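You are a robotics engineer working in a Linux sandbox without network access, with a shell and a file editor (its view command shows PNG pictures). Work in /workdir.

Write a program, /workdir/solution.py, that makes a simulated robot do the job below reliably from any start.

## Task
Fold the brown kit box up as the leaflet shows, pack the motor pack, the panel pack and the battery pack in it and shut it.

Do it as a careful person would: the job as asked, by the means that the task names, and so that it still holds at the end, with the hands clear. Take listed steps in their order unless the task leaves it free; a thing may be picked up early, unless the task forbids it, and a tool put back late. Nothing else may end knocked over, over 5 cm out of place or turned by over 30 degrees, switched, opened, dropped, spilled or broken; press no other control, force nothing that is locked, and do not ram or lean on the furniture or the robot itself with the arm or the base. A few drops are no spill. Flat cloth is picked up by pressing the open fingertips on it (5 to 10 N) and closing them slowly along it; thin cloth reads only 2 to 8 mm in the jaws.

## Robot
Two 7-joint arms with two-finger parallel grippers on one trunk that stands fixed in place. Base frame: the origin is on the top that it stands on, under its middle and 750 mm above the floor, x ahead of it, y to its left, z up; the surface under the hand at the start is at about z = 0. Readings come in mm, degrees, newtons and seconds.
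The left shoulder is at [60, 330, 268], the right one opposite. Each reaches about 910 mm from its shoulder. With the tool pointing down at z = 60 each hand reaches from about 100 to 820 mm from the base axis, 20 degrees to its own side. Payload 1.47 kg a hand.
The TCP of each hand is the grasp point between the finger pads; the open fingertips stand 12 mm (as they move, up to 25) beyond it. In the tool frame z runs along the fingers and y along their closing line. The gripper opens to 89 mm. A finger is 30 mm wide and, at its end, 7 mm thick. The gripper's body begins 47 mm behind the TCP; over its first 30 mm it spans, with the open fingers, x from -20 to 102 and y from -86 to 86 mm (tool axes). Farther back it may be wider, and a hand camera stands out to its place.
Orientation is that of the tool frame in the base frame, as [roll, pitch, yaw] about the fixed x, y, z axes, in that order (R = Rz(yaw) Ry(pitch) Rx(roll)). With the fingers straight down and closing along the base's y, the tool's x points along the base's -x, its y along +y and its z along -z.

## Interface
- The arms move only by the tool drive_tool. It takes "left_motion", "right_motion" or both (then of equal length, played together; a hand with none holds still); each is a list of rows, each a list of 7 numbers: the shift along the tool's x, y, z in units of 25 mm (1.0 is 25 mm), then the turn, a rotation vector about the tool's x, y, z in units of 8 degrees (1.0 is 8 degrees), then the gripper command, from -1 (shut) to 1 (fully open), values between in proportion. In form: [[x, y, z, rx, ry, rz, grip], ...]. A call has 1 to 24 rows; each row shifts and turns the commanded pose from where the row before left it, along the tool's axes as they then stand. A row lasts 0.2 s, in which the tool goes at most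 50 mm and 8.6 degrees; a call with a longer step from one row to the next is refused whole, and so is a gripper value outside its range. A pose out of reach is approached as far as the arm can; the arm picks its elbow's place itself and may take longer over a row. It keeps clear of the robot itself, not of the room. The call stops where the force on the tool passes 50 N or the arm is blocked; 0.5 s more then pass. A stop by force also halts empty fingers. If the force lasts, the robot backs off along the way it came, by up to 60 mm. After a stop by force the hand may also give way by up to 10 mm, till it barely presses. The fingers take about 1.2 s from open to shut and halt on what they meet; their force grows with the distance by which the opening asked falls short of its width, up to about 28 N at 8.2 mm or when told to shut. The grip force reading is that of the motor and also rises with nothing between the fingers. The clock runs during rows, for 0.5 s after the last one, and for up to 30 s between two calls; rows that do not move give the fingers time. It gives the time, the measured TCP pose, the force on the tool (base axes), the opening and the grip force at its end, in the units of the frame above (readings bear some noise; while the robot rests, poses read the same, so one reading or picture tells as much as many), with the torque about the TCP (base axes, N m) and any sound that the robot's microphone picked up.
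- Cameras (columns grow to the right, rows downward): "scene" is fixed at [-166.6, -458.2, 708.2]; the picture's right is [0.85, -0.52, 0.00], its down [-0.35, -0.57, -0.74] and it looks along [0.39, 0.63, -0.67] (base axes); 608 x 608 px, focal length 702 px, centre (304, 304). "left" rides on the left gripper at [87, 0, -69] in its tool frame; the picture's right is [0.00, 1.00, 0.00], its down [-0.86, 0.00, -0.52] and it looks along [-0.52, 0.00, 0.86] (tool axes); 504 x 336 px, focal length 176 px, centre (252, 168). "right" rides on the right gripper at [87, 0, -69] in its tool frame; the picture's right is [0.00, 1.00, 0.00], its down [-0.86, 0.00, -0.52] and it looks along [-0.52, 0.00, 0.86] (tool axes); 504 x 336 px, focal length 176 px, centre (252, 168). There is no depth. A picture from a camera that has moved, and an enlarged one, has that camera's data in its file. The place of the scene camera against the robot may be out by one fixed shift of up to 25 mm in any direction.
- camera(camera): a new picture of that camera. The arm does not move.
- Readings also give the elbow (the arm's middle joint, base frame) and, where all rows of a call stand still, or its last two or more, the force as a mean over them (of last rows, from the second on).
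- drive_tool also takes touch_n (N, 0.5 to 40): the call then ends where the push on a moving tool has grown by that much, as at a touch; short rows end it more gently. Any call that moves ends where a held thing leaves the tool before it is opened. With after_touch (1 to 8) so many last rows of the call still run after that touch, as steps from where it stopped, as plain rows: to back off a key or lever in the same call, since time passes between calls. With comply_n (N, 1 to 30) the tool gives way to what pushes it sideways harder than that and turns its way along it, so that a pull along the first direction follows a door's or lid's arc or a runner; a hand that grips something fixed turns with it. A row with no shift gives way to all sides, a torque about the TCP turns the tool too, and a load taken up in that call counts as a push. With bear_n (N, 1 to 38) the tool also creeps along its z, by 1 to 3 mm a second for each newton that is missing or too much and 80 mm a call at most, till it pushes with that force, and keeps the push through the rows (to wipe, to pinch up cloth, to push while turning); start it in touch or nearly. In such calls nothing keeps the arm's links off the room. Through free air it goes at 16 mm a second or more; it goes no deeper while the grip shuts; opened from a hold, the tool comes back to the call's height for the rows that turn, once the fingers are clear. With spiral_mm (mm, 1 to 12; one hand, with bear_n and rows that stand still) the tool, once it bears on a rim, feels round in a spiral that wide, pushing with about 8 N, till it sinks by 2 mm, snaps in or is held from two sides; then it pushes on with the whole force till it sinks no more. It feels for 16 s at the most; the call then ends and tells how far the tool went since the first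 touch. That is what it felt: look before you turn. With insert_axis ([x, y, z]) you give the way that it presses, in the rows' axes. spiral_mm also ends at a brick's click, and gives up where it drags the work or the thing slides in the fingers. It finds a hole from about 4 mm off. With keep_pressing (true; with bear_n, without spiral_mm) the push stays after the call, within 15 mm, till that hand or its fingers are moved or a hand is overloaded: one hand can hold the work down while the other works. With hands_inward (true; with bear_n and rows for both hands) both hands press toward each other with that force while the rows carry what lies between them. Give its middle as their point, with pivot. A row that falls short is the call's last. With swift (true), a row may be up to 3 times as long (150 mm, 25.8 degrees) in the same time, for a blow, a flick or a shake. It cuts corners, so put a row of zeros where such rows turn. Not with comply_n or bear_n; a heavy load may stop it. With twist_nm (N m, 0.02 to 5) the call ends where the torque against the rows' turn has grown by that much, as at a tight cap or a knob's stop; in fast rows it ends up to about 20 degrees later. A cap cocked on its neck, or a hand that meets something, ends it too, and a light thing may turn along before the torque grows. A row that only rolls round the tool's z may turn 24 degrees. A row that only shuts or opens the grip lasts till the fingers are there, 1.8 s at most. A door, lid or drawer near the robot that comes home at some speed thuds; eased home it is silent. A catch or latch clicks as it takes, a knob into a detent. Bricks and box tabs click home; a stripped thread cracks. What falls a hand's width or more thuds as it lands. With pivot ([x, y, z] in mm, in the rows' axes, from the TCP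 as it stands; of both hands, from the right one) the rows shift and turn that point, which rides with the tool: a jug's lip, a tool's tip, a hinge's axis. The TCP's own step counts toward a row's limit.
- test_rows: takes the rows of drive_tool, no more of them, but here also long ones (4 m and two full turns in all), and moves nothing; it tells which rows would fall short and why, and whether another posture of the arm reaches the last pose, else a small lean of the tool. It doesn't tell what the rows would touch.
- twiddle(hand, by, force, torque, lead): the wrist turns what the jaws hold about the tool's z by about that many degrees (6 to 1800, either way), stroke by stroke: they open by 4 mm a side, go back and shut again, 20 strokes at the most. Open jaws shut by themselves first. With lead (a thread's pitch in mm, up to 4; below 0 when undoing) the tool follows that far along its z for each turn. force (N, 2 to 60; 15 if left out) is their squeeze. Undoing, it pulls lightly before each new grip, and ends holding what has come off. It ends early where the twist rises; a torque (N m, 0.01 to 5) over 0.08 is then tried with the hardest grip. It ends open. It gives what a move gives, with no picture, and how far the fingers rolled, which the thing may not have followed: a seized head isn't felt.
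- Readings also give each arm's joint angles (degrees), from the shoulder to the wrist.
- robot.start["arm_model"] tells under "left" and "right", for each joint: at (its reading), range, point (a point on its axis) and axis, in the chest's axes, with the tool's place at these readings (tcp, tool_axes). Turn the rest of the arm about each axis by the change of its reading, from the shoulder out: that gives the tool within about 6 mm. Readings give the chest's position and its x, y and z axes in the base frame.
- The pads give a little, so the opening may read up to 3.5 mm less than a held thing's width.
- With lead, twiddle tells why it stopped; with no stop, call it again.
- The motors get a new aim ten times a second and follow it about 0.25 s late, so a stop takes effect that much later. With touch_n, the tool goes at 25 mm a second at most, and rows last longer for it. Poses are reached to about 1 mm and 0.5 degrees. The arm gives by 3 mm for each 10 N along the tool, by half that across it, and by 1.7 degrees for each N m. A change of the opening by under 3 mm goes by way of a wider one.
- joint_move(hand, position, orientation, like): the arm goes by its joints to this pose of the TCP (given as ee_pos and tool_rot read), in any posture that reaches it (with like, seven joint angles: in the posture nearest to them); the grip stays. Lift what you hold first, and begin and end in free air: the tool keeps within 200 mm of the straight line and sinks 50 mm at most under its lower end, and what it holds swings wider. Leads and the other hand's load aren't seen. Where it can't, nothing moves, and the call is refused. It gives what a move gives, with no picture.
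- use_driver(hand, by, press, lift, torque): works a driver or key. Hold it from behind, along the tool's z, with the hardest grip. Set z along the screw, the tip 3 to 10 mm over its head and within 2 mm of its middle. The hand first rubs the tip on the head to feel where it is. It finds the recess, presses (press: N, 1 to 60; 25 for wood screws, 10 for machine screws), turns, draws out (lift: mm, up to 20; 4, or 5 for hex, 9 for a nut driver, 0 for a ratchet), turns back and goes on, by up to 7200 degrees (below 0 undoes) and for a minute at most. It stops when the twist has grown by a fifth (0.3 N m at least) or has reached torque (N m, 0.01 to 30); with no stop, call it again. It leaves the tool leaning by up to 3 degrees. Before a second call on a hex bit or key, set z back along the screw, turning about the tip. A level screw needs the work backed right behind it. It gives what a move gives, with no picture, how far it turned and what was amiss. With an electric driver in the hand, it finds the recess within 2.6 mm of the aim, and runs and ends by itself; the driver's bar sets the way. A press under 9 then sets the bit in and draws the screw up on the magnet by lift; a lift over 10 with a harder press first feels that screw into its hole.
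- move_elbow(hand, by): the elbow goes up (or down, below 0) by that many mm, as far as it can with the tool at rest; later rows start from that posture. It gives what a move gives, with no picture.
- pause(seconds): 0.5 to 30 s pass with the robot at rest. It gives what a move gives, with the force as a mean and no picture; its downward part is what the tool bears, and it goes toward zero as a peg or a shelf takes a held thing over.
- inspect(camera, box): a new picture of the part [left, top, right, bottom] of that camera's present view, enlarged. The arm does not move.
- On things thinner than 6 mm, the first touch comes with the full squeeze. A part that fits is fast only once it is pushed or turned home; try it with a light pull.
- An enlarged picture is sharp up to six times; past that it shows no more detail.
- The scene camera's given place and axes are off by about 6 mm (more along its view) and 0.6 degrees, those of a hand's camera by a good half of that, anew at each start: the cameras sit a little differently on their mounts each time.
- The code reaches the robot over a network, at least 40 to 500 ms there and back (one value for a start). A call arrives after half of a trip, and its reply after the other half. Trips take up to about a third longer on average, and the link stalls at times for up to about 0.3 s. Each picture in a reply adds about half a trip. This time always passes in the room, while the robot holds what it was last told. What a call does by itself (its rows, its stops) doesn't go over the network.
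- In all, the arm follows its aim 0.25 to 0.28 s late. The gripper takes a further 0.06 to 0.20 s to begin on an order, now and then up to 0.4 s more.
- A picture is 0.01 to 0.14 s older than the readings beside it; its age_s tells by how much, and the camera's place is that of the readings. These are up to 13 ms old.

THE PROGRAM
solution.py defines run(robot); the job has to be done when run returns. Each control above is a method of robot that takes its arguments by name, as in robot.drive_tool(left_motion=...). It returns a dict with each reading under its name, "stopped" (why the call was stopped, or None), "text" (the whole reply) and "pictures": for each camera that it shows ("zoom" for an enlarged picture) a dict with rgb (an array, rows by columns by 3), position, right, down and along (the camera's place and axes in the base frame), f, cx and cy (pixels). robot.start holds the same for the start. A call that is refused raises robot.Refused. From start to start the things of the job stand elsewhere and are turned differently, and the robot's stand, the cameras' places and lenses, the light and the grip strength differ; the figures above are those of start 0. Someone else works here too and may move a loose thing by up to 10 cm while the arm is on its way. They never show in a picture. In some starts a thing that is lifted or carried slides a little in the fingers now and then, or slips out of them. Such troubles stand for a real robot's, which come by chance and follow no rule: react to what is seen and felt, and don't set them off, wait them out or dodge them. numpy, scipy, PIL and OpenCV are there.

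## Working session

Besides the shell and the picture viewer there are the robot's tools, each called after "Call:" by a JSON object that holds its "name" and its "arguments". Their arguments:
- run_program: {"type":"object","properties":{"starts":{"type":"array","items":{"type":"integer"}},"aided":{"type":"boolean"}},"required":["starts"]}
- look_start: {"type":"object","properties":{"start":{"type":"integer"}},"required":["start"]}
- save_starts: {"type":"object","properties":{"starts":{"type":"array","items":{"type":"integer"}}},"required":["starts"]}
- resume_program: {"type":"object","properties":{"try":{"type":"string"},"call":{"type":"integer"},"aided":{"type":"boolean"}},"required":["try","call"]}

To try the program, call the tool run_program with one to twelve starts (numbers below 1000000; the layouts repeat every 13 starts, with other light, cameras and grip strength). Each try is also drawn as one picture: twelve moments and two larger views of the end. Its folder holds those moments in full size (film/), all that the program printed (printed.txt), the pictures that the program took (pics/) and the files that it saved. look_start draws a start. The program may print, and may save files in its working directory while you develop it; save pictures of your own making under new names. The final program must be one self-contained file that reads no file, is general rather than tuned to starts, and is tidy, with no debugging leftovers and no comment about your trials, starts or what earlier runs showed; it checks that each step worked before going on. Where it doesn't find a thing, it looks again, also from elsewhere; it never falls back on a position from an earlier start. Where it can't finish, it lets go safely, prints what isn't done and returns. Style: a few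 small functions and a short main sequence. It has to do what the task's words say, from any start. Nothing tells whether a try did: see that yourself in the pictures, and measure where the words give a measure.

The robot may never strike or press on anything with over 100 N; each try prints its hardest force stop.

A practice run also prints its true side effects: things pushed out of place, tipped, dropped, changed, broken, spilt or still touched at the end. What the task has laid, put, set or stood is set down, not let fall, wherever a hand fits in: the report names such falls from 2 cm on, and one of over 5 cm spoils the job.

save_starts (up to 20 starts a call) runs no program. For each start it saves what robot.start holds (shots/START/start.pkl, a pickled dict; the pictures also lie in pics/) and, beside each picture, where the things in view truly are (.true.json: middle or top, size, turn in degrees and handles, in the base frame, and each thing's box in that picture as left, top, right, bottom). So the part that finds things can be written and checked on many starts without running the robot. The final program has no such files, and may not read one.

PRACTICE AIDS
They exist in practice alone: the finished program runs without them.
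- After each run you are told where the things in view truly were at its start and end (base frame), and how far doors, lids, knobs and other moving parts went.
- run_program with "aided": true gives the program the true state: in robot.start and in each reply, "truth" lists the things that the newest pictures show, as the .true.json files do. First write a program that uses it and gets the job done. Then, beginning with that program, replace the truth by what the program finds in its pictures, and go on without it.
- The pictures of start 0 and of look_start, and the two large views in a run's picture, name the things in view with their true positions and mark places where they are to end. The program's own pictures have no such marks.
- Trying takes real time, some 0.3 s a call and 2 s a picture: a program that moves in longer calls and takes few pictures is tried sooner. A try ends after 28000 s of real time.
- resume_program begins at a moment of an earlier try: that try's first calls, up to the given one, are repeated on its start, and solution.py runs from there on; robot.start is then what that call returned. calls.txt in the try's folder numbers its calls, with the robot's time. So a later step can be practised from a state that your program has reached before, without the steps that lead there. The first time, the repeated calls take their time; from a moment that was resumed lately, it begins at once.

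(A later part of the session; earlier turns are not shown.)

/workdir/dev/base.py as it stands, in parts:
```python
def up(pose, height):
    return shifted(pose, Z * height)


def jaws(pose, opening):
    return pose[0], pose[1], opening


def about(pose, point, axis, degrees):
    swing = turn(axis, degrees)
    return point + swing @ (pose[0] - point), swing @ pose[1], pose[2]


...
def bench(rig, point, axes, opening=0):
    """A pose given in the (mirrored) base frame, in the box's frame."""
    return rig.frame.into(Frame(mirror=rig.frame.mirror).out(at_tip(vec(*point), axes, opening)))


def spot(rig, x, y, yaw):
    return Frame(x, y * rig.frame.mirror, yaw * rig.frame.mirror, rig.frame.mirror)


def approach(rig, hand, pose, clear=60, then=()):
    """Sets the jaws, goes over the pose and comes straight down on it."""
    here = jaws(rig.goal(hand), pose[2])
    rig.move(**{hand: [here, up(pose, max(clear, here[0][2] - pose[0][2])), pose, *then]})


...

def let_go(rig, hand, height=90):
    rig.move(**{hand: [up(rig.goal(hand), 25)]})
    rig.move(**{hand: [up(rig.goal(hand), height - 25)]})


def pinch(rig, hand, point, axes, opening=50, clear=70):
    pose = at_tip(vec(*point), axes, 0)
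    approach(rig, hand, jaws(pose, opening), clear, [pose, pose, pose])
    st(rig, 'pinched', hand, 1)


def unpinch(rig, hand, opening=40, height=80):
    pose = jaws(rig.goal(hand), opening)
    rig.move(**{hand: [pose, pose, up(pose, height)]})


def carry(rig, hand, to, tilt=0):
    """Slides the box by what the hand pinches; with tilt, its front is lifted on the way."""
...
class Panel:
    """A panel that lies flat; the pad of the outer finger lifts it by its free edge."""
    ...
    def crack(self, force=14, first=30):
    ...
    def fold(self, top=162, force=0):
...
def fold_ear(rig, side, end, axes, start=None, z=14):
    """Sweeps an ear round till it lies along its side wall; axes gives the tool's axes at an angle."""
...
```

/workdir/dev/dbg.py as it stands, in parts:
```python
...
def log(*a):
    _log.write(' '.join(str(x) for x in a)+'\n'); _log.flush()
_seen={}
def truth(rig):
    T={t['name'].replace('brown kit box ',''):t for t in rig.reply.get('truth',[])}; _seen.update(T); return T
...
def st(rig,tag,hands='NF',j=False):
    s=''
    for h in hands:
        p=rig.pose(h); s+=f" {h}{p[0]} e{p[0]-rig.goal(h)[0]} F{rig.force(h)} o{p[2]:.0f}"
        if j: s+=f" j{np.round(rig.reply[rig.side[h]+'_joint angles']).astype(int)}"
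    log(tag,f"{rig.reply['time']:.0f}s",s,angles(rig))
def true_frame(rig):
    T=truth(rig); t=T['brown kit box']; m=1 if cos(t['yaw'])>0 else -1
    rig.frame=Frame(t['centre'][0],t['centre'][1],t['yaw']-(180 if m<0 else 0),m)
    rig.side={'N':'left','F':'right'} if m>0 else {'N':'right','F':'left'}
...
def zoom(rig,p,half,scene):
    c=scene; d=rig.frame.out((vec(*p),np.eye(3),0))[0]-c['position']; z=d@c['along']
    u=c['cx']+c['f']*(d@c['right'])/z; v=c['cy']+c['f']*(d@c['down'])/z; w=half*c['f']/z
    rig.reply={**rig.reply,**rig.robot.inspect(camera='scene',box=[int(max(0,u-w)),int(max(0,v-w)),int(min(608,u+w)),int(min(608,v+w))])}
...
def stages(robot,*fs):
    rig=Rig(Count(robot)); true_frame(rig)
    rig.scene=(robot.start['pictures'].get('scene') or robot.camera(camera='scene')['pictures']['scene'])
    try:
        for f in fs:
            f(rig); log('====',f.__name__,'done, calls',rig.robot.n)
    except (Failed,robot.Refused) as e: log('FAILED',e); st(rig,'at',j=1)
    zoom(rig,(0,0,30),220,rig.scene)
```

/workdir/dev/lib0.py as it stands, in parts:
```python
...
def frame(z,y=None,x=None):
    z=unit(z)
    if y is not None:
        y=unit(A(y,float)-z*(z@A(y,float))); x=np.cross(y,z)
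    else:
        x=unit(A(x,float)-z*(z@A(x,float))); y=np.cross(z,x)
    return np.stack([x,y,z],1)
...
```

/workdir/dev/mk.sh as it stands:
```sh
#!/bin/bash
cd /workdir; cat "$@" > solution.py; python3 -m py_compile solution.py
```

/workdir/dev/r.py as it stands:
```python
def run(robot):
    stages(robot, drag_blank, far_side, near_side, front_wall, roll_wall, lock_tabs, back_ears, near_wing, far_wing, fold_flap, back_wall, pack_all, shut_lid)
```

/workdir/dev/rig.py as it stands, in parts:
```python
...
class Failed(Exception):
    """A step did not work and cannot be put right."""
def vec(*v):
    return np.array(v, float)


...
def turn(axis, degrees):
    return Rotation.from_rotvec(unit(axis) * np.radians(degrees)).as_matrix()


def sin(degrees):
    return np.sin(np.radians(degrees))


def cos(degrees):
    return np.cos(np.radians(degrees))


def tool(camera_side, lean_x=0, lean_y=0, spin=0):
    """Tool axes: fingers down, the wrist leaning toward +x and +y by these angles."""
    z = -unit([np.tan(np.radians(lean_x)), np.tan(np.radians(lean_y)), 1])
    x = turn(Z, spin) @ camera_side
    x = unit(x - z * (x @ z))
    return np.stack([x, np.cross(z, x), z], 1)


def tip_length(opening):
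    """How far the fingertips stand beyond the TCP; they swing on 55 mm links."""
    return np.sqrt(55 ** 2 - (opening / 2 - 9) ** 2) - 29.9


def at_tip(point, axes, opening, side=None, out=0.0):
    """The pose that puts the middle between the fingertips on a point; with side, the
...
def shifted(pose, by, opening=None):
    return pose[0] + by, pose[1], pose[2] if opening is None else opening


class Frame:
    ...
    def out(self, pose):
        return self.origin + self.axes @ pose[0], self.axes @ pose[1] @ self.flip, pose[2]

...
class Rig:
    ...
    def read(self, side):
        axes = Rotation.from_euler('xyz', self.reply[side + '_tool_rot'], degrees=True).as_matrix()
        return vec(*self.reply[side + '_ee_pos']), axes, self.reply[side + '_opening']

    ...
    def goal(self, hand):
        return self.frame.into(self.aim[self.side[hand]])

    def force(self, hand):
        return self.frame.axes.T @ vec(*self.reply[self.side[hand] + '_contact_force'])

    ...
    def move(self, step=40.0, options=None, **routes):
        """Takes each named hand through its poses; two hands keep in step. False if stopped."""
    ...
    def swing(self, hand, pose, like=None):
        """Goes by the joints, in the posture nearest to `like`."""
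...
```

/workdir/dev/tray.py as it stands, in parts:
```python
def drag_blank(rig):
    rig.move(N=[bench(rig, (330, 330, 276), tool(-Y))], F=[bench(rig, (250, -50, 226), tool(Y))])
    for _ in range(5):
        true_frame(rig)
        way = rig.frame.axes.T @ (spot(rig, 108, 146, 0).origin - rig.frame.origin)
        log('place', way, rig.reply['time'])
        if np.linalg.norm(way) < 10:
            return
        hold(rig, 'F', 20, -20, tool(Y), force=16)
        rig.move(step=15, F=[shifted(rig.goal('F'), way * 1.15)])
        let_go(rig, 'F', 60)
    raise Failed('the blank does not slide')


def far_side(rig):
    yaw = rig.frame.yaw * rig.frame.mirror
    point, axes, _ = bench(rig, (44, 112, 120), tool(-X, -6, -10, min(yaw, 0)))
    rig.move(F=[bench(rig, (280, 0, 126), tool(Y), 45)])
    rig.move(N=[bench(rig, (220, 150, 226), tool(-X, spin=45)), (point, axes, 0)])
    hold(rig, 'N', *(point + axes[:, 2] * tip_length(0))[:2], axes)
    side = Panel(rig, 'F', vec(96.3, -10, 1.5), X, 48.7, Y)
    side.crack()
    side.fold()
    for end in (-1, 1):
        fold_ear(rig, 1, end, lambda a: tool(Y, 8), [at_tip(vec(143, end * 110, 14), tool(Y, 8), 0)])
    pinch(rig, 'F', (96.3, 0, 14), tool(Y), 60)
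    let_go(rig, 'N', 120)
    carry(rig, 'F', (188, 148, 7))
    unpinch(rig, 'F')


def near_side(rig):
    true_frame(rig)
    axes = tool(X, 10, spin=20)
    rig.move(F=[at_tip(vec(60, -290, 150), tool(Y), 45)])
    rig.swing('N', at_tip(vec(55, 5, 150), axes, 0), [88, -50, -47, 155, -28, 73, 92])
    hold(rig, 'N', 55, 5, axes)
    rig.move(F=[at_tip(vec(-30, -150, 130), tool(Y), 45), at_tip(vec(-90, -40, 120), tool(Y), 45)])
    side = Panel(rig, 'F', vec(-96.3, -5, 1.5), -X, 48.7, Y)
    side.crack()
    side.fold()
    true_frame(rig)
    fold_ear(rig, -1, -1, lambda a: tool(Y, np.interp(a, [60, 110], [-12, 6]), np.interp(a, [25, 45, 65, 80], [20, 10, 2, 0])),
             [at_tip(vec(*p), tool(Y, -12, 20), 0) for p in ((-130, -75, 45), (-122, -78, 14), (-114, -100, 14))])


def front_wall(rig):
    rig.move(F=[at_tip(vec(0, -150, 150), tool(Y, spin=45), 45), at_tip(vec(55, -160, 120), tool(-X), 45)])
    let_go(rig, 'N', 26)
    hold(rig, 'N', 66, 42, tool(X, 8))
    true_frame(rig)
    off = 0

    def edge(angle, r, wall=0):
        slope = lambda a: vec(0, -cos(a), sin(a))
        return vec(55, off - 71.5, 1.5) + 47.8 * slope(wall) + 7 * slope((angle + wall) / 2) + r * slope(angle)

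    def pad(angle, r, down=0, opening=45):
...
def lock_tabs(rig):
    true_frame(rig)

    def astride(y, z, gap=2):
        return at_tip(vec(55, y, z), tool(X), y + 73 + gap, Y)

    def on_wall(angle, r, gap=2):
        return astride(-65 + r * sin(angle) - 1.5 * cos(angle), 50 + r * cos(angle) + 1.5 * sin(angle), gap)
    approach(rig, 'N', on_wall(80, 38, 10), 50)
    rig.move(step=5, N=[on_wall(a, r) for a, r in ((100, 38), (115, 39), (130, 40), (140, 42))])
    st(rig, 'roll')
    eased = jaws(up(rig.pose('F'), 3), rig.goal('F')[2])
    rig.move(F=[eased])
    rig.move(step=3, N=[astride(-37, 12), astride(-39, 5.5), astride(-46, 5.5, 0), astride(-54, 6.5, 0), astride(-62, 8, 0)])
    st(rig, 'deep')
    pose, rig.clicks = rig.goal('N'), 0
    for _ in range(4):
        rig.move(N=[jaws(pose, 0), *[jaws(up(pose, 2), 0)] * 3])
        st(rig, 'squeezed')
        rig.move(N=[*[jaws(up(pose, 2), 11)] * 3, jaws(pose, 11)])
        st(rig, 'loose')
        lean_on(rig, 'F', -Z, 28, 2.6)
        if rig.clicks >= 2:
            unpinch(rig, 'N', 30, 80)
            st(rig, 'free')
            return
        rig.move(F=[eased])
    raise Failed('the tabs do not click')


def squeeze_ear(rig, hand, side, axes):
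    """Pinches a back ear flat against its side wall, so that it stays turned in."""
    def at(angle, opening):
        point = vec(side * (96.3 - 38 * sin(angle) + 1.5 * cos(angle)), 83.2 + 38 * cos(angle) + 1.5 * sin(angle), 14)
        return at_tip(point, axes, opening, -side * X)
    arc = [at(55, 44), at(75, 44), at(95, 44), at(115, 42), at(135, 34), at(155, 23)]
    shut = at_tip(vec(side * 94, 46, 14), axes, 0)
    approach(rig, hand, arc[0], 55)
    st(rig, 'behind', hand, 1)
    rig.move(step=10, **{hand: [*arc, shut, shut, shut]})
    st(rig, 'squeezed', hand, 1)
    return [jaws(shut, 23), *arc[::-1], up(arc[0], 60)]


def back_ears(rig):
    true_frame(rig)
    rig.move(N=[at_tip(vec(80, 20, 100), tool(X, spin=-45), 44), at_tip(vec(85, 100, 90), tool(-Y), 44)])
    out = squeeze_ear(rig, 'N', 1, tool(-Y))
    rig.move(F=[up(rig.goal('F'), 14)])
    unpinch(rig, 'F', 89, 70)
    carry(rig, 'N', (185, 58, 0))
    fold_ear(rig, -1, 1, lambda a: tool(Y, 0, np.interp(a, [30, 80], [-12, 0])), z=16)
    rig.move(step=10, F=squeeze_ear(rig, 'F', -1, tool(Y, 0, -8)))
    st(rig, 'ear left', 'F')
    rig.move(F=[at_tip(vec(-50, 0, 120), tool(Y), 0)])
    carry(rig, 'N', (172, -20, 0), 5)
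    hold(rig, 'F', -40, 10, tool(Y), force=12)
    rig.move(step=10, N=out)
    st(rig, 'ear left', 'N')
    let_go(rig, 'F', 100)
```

```bash
cd /workdir
python3 - <<'E'
s=open('dev/base.py').read()
a=s.index("def approach("); b=s.index("def let_go(")
s=s[:a]+'''def wrap(degrees):
    return (degrees + 180) % 360 - 180


def azimuth(v):
    return np.degrees(np.arctan2(v[1], v[0]))


def arm_base(rig, hand):
    return rig.frame.axes.T @ (vec(60, 330 if rig.side[hand] == 'left' else -330, 0) - rig.frame.origin)


def route(rig, hand, pose):
    """Poses that swing round the arm's base to a pose, and never turn the camera past that base."""
    base, ahead = arm_base(rig, hand), azimuth(rig.frame.axes.T @ X)

    def polar(p, r, _):
        bearing = wrap(azimuth(p - base) - ahead) + ahead
        camera = wrap(azimuth(r[:, 0] - r[:, 2] * r[2, 0] / r[2, 2]) - bearing) + bearing
        return vec(bearing, np.hypot(*(p - base)[:2]), p[2], camera, *np.degrees(np.arctan(r[:2, 2] / r[2, 2])))
    a, b = polar(*rig.goal(hand)), polar(*pose)
    n = int(max(abs(b - a)[[0, 3]]) // 25) + 1
    return [(base + vec(r * cos(bearing), r * sin(bearing), z), tool(X, lean_x, lean_y, camera), pose[2])
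            for bearing, r, z, camera, lean_x, lean_y in np.linspace(a, b, n + 1)[1:]]


def travel(rig, hand, pose):
    rig.move(**{hand: route(rig, hand, pose)})


def approach(rig, hand, pose, clear=60, then=()):
    """Sets the jaws, goes over the pose and comes straight down on it."""
    here = jaws(rig.goal(hand), pose[2])
    rig.move(**{hand: [here, *route(rig, hand, up(pose, max(clear, here[0][2] - pose[0][2]))), pose, *then]})


def lean_on(rig, hand, way, force, stiffness):
    """Pushes that way till the push is that hard."""
    for _ in range(6):
        push = -rig.force(hand) @ way
        if push > force - 1.5:
            break
        step = max(1, (force - push) / stiffness)
        pose = shifted(rig.goal(hand), way * step)
        rig.move(**{hand: [pose]})
        rig.aim[rig.side[hand]] = rig.frame.out(pose)
        stiffness = np.clip((-rig.force(hand) @ way - push) / step, 2.2, 6)
    st(rig, 'lean', hand, 1)


def hold(rig, hand, point, axes, force=26):
    """Presses the card on the table with the shut fingertips."""
    pose = at_tip(vec(*point), axes, 0)
    approach(rig, hand, up(pose, 13), 45)
    rig.move(options={'touch_n': 3}, **{hand: [up(pose, -4)]})
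    lean_on(rig, hand, -Z, force, 4.5)


'''+s[b:]
open('dev/base.py','w').write(s)

s=open('dev/tray.py').read()
a=s.index("def drag_blank("); b=s.index("def far_side(")
s=s[:a]+'''def get_ready(rig):
    rig.move(**{hand: [up(rig.goal(hand), max(1, 350 - rig.goal(hand)[0][2]))] for hand in 'NF'})
    rig.swing('N', bench(rig, (330, 330, 330), tool(-Y)), [0, -20, 0, 120, 0, 70, -90])
    rig.swing('F', bench(rig, (250, -50, 330), tool(X)), [56, -10, 0, 120, 0, 60, 56])
    st(rig, 'ready', 'NF', 1)


def drag_blank(rig):
    for _ in range(6):
        true_frame(rig)
        way = rig.frame.axes.T @ (spot(rig, 108, 146, 0).origin - rig.frame.origin)
        log('place', way, rig.frame.yaw, rig.reply['time'])
        if np.linalg.norm(way) < 10:
            return
        point = vec(20, -20, 3)
        if way[1] > 100:
            point = bench(rig, (max(150, rig.frame.origin[0]), rig.frame.origin[1] * rig.frame.mirror + 60, 3), tool(X))[0] * vec(1, 1, 0) + 3 * Z
        hold(rig, 'F', point, tool(X), 16)
        rig.move(step=15, F=[shifted(rig.goal('F'), way * (1.15 if way[1] < 100 else 1))])
        let_go(rig, 'F', 60)
    raise Failed('the blank does not slide')


'''+s[b:]
s=s.replace("rig.move(F=[bench(rig, (280, 0, 126), tool(Y), 45)])","travel(rig, 'F', bench(rig, (270, 0, 126), tool(Y), 45))")
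s=s.replace("hold(rig, 'N', *(point + axes[:, 2] * tip_length(0))[:2], axes)","hold(rig, 'N', (*(point + axes[:, 2] * tip_length(0))[:2], 3), axes)")
s=s.replace("hold(rig, 'N', 55, 5, axes)","hold(rig, 'N', (55, 5, 3), axes)")
s=s.replace("hold(rig, 'N', 66, 42, tool(X, 8))","hold(rig, 'N', (66, 42, 3), tool(X, 8))")
s=s.replace("""        st(rig, 'squeezed')
        rig.move(N=[*[jaws(up(pose, 2), 11)] * 3, jaws(pose, 11)])
        st(rig, 'loose')
""","""        st(rig, 'squeezed')
        home = rig.pose('N')[2] < 12
        rig.move(N=[*[jaws(up(pose, 2), 11)] * 3, jaws(pose, 11)])
        st(rig, 'loose')
        if not home:
            continue
""").replace("for _ in range(4):\n        rig.move(N=[jaws(pose, 0)","for _ in range(7):\n        rig.move(N=[jaws(pose, 0)")
s=s.replace("""    rig.move(step=10, **{hand: [*arc, shut, shut, shut]})
    st(rig, 'squeezed', hand, 1)
    return [jaws(shut, 23), *arc[::-1], up(arc[0], 60)]
""","""    rig.move(step=10, **{hand: [*arc, shut, shut, shut]})
    st(rig, 'squeezed', hand, 1)
    rig.move(step=10, **{hand: [jaws(shut, 23), *arc[::-1], up(arc[0], 60)]})
    st(rig, 'left', hand)
""")
a=s.index("def back_ears(")
s=s[:a]+'''def back_ears(rig):
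    true_frame(rig)
    squeeze_ear(rig, 'N', 1, tool(-Y))
    pinch(rig, 'N', (96.3, 25, 14), tool(-Y), 40)
    rig.move(F=[up(rig.goal('F'), 14)])
    unpinch(rig, 'F', 89, 70)
    carry(rig, 'N', (185, 58, 0))
    fold_ear(rig, -1, 1, lambda a: tool(Y, 0, np.interp(a, [30, 80], [-12, 0])), z=16)
    squeeze_ear(rig, 'F', -1, tool(Y, 0, -8))
    rig.move(F=[at_tip(vec(-50, 0, 120), tool(Y), 0)])
    carry(rig, 'N', (172, -20, 0), 5)
    unpinch(rig, 'N', 40, 90)
'''
open('dev/tray.py','w').write(s)
E
cat > dev/lid.py <<'E'
BACK = vec(0, 71.7, 1.5)
def variant(rig, *options):
    v = options[int(abs(rig.robot.start['left_ee_pos'][0]) * 10 + abs(rig.robot.start['right_ee_pos'][1]) * 10) % len(options)]; log('variant', v); return v
def near_wing(rig):
    true_frame(rig)
    hold(rig, 'N', (60, 186, 3), tool(X, 8))
    rig.move(F=[at_tip(vec(-90, 130, 120), tool(Y, 0, -15), 45)])
    wing = Panel(rig, 'F', vec(-92, 190, 1.5), -X, 40, Y, (0, -15))
    wing.crack()
    wing.fold(178, 10)
def far_wing(rig):
    true_frame(rig)
    let_go(rig, 'N', 70)
    hold(rig, 'F', (-55, 186, 3), tool(-X, -5))
    wing = Panel(rig, 'N', vec(92, 190, 1.5), X, 40, -Y)
    wing.crack()
    wing.fold(178, 10)
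def fold_flap(rig):
    true_frame(rig)
    travel(rig, 'N', at_tip(vec(70, 300, 120), tool(X, 10), 45)); st(rig, 'N over', 'N', 1)
    let_go(rig, 'F', 70)
    hold(rig, 'F', (40, 132, 3), tool(X, 0, -8))
    flap = Panel(rig, 'N', vec(52, 252.6, 1.5), Y, 39.9, X, (10, 0))
    flap.crack()
    flap.fold(variant(rig, 125, 140, 170))
def slope(angle):
    return vec(0, cos(angle), sin(angle))
def lid_point(angle, r, off=1.5):
    """A point on the lid's outer face; the back wall takes the first 90 degrees."""
    return BACK + 48.2 * slope(min(angle, 90)) + r * slope(angle) + off * slope(angle - 90) + X * 50
def behind_lid(angle):
    down = np.interp(angle, [12, 45, 90], [5, 12, 34])
    return at_tip(lid_point(angle, 132.7) - Z * down, tool(X, np.interp(angle, [50, 80], [10, 0])), 80, Y)
def raise_lid(rig, start):
    approach(rig, 'N', shifted(behind_lid(start), Y * 16), 70); st(rig, 'behind', 'N', 1)
    rig.move(step=15, N=[behind_lid(a) for a in range(start, 91, 6)]); st(rig, 'upright')
def back_wall(rig):
    true_frame(rig)
    let_go(rig, 'F', 80)
    hold(rig, 'F', (-40, -25, 3), tool(X, 0, -5), 15)
    pinch(rig, 'N', (52, 252.6, 14), tool(X, 10), 56, 60)
    start = rig.goal('N')
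    def at(angle):
        return shifted(about(start, vec(0, 252.6, 1.5), X, max(0, angle - 40) * .6), 180.9 * (slope(angle) - Y))
    rig.move(step=20, N=[at(b) for b in range(5, 66, 5)]); st(rig, f'lifted', 'N')
    rig.move(N=[at(a) for a in range(60, 19, -8)]); st(rig, 'lowered', 'N')
    unpinch(rig, 'N', 80, 60); st(rig, 'let go', 'N')
    raise_lid(rig, 12)
    rig.move(N=[shifted(behind_lid(90), -4 * Y)] * 8); st(rig, 'held', 'N')
    rig.move(step=20, N=[*[behind_lid(a) for a in range(84, 29, -6)], shifted(behind_lid(30), Y * 16), shifted(behind_lid(30), vec(0, 16, 120))]); st(rig, 'left', 'N')
    let_go(rig, 'F', 90)
    true_frame(rig)
    rig.move(F=[at_tip(vec(-30, -90, 150), tool(X), 0)])
    pinch(rig, 'N', (96.3, 20, 14), tool(-Y), 40)
    carry(rig, 'N', (183, 38, 0), 3)
    unpinch(rig, 'N', 40, 200)
    travel(rig, 'N', at_tip(vec(110, 270, 240), tool(X), 80)); st(rig, 'N parked', 'N', 1)
PACKS = {'panel pack': ((74, 52, 18), (41, -5)), 'motor pack': ((62, 40, 28), (-40, -24)), 'battery pack': ((56, 33, 19), (-40, 26))}
def pack_all(rig):
    true_frame(rig)
    for name, (size, place) in PACKS.items():
        if name not in _seen: log('unseen', name); continue
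        t = _seen[name]
        c = rig.frame.axes.T @ (vec(*t['centre']) - rig.frame.origin) * vec(1, 1, 0)
        along = rig.frame.axes.T @ vec(cos(t['yaw']), sin(t['yaw']), 0)
        away = c - arm_base(rig, 'F')
        along = along * np.sign(along @ away)
        lean = next((a for a in range(0, 26, 2) if np.linalg.norm(away + along * 248 * sin(a)) > 235), 26)
        axes = turn(Z, azimuth(along)) @ tool(X, lean)
        low = max(4 + 15 * sin(lean), size[2] - 15)
        grip = at_tip(c + Z * (8 + low), axes, size[1])
        log(name, 'lean', lean, 'r', np.linalg.norm(away))
        approach(rig, 'F', jaws(grip, size[1] + 26), 110, [jaws(grip, 0)] * 3); st(rig, 'pinched', 'F', 1)
        there = jaws(at_tip(vec(*place, 3 + low), tool(X, lean), size[1]), 0)
        rig.carrying = True
        rig.move(F=[up(rig.goal('F'), 100)])
        approach(rig, 'F', up(there, 10), 90); st(rig, 'over', 'F', 1)
        rig.move(F=[up(there, -3)], options={'touch_n': 3}); st(rig, 'down', 'F')
        rig.carrying = False
        unpinch(rig, 'F', size[1] + 7, 110)
        truth(rig); t = _seen[name]; log(name, rig.frame.axes.T @ (vec(*t['centre']) - rig.frame.origin), t['yaw'], t['tilt'])
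        if abs(rig.reply[rig.side['F'] + '_joint angles'][2]) > 30:
            rig.swing('F', at_tip(vec(0, -20, 170), tool(X), 60), [70, 0, 0, 130, 0, 50, 70])
def shut_lid(rig):
    true_frame(rig)
    hold(rig, 'F', (-45, -70, 55), tool(X, 0, -25), 12)
    def face(angle, lean=0, opening=80):
        return at_tip(lid_point(angle, 98), tool(X, 0, lean), opening, Y)
    def straddle(angle, flap):
        span = lid_point(angle, 98) - lid_point(angle, 132.7, 0) - 25 * slope(angle + flap) - 1.5 * slope(angle + flap - 90)
        return face(angle, -azimuth(span[1:]), np.linalg.norm(span))
    raise_lid(rig, 30)
    rig.move(step=15, N=[face(a, (a - 90) * .2) for a in range(96, 127, 6)]); st(rig, 'over', 'NF', 1)
    rig.move(F=[shifted(rig.goal('F'), vec(0, -8, 14)), shifted(rig.goal('F'), vec(10, -50, 70))])
    travel(rig, 'F', bench(rig, (290, -400, 250), tool(X))); st(rig, 'F gone', 'N')
    rig.move(step=15, N=[face(133, 11), face(140, 15), face(140, 17, 68), straddle(140, 55), straddle(140, 55)]); st(rig, 'astride', 'N')
    zoom(rig, (0, 0, 60), 130, rig.scene)
    for a, f in ((143, 70), (147, 85), (153, 100), (159, 114), (163, 114), (167, 114)):
        rig.move(step=6, N=[straddle(a, f)]); st(rig, f'{a} {f}', 'N')
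        if a in (159, 167): zoom(rig, (0, 0, 60), 130, rig.scene)
    rig.move(step=6, N=[straddle(167, 100), straddle(167, 85), straddle(167, 60), face(168, 6, 56)]); st(rig, 'released', 'N')
    rig.move(step=4, N=[face(175, 6, 56), face(183, 6, 56)]); st(rig, 'home', 'N', 1)
    rig.move(step=10, N=[up(rig.goal('N'), 20), up(rig.goal('N'), 100)]); st(rig, 'clear', 'N')
    rig.reply = rig.robot.pause(seconds=10); st(rig, 'later', 'N')
E
echo 'def run(robot):
    stages(robot, get_ready, drag_blank, far_side, near_side, front_wall, roll_wall, lock_tabs, back_ears, near_wing, far_wing, fold_flap, back_wall, pack_all, shut_lid)' > dev/r.py
cat > dev/sum.sh <<'E'
#!/bin/bash
cd /workdir; for d in $(ls -d runs/$1*| sort -V); do echo "## $d $(grep '====' $d/log.txt | tail -1) $(grep variant $d/log.txt|tr '\n' ' ')"; grep -B1 -A1 -E 'FAILED' $d/log.txt | sed 's/ e\[[^]]*\]//g' | cut -c1-${2:-260}; grep -q Traceback $d/printed.txt && tail -4 $d/printed.txt; grep '^later' $d/log.txt| sed 's/.* o[0-9]* //'; done; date
E
chmod +x dev/sum.sh
python3 - <<'E'
s=open('/workdir/dev/dbg.py').read()
s=s.replace("    except (Failed,robot.Refused) as e: log('FAILED',e); st(rig,'at',j=1)","    except (Failed,robot.Refused) as e: log('FAILED',e); st(rig,'at',j=1)\n    except Exception:\n        import traceback; log('FAILED',traceback.format_exc()[-300:].replace('\\n',' '))")
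open('/workdir/dev/dbg.py','w').write(s)
E
dev/mk.sh dev/rig.py dev/dbg.py dev/base.py dev/tray.py dev/lid.py dev/r.py
```

```text
(no output)
```

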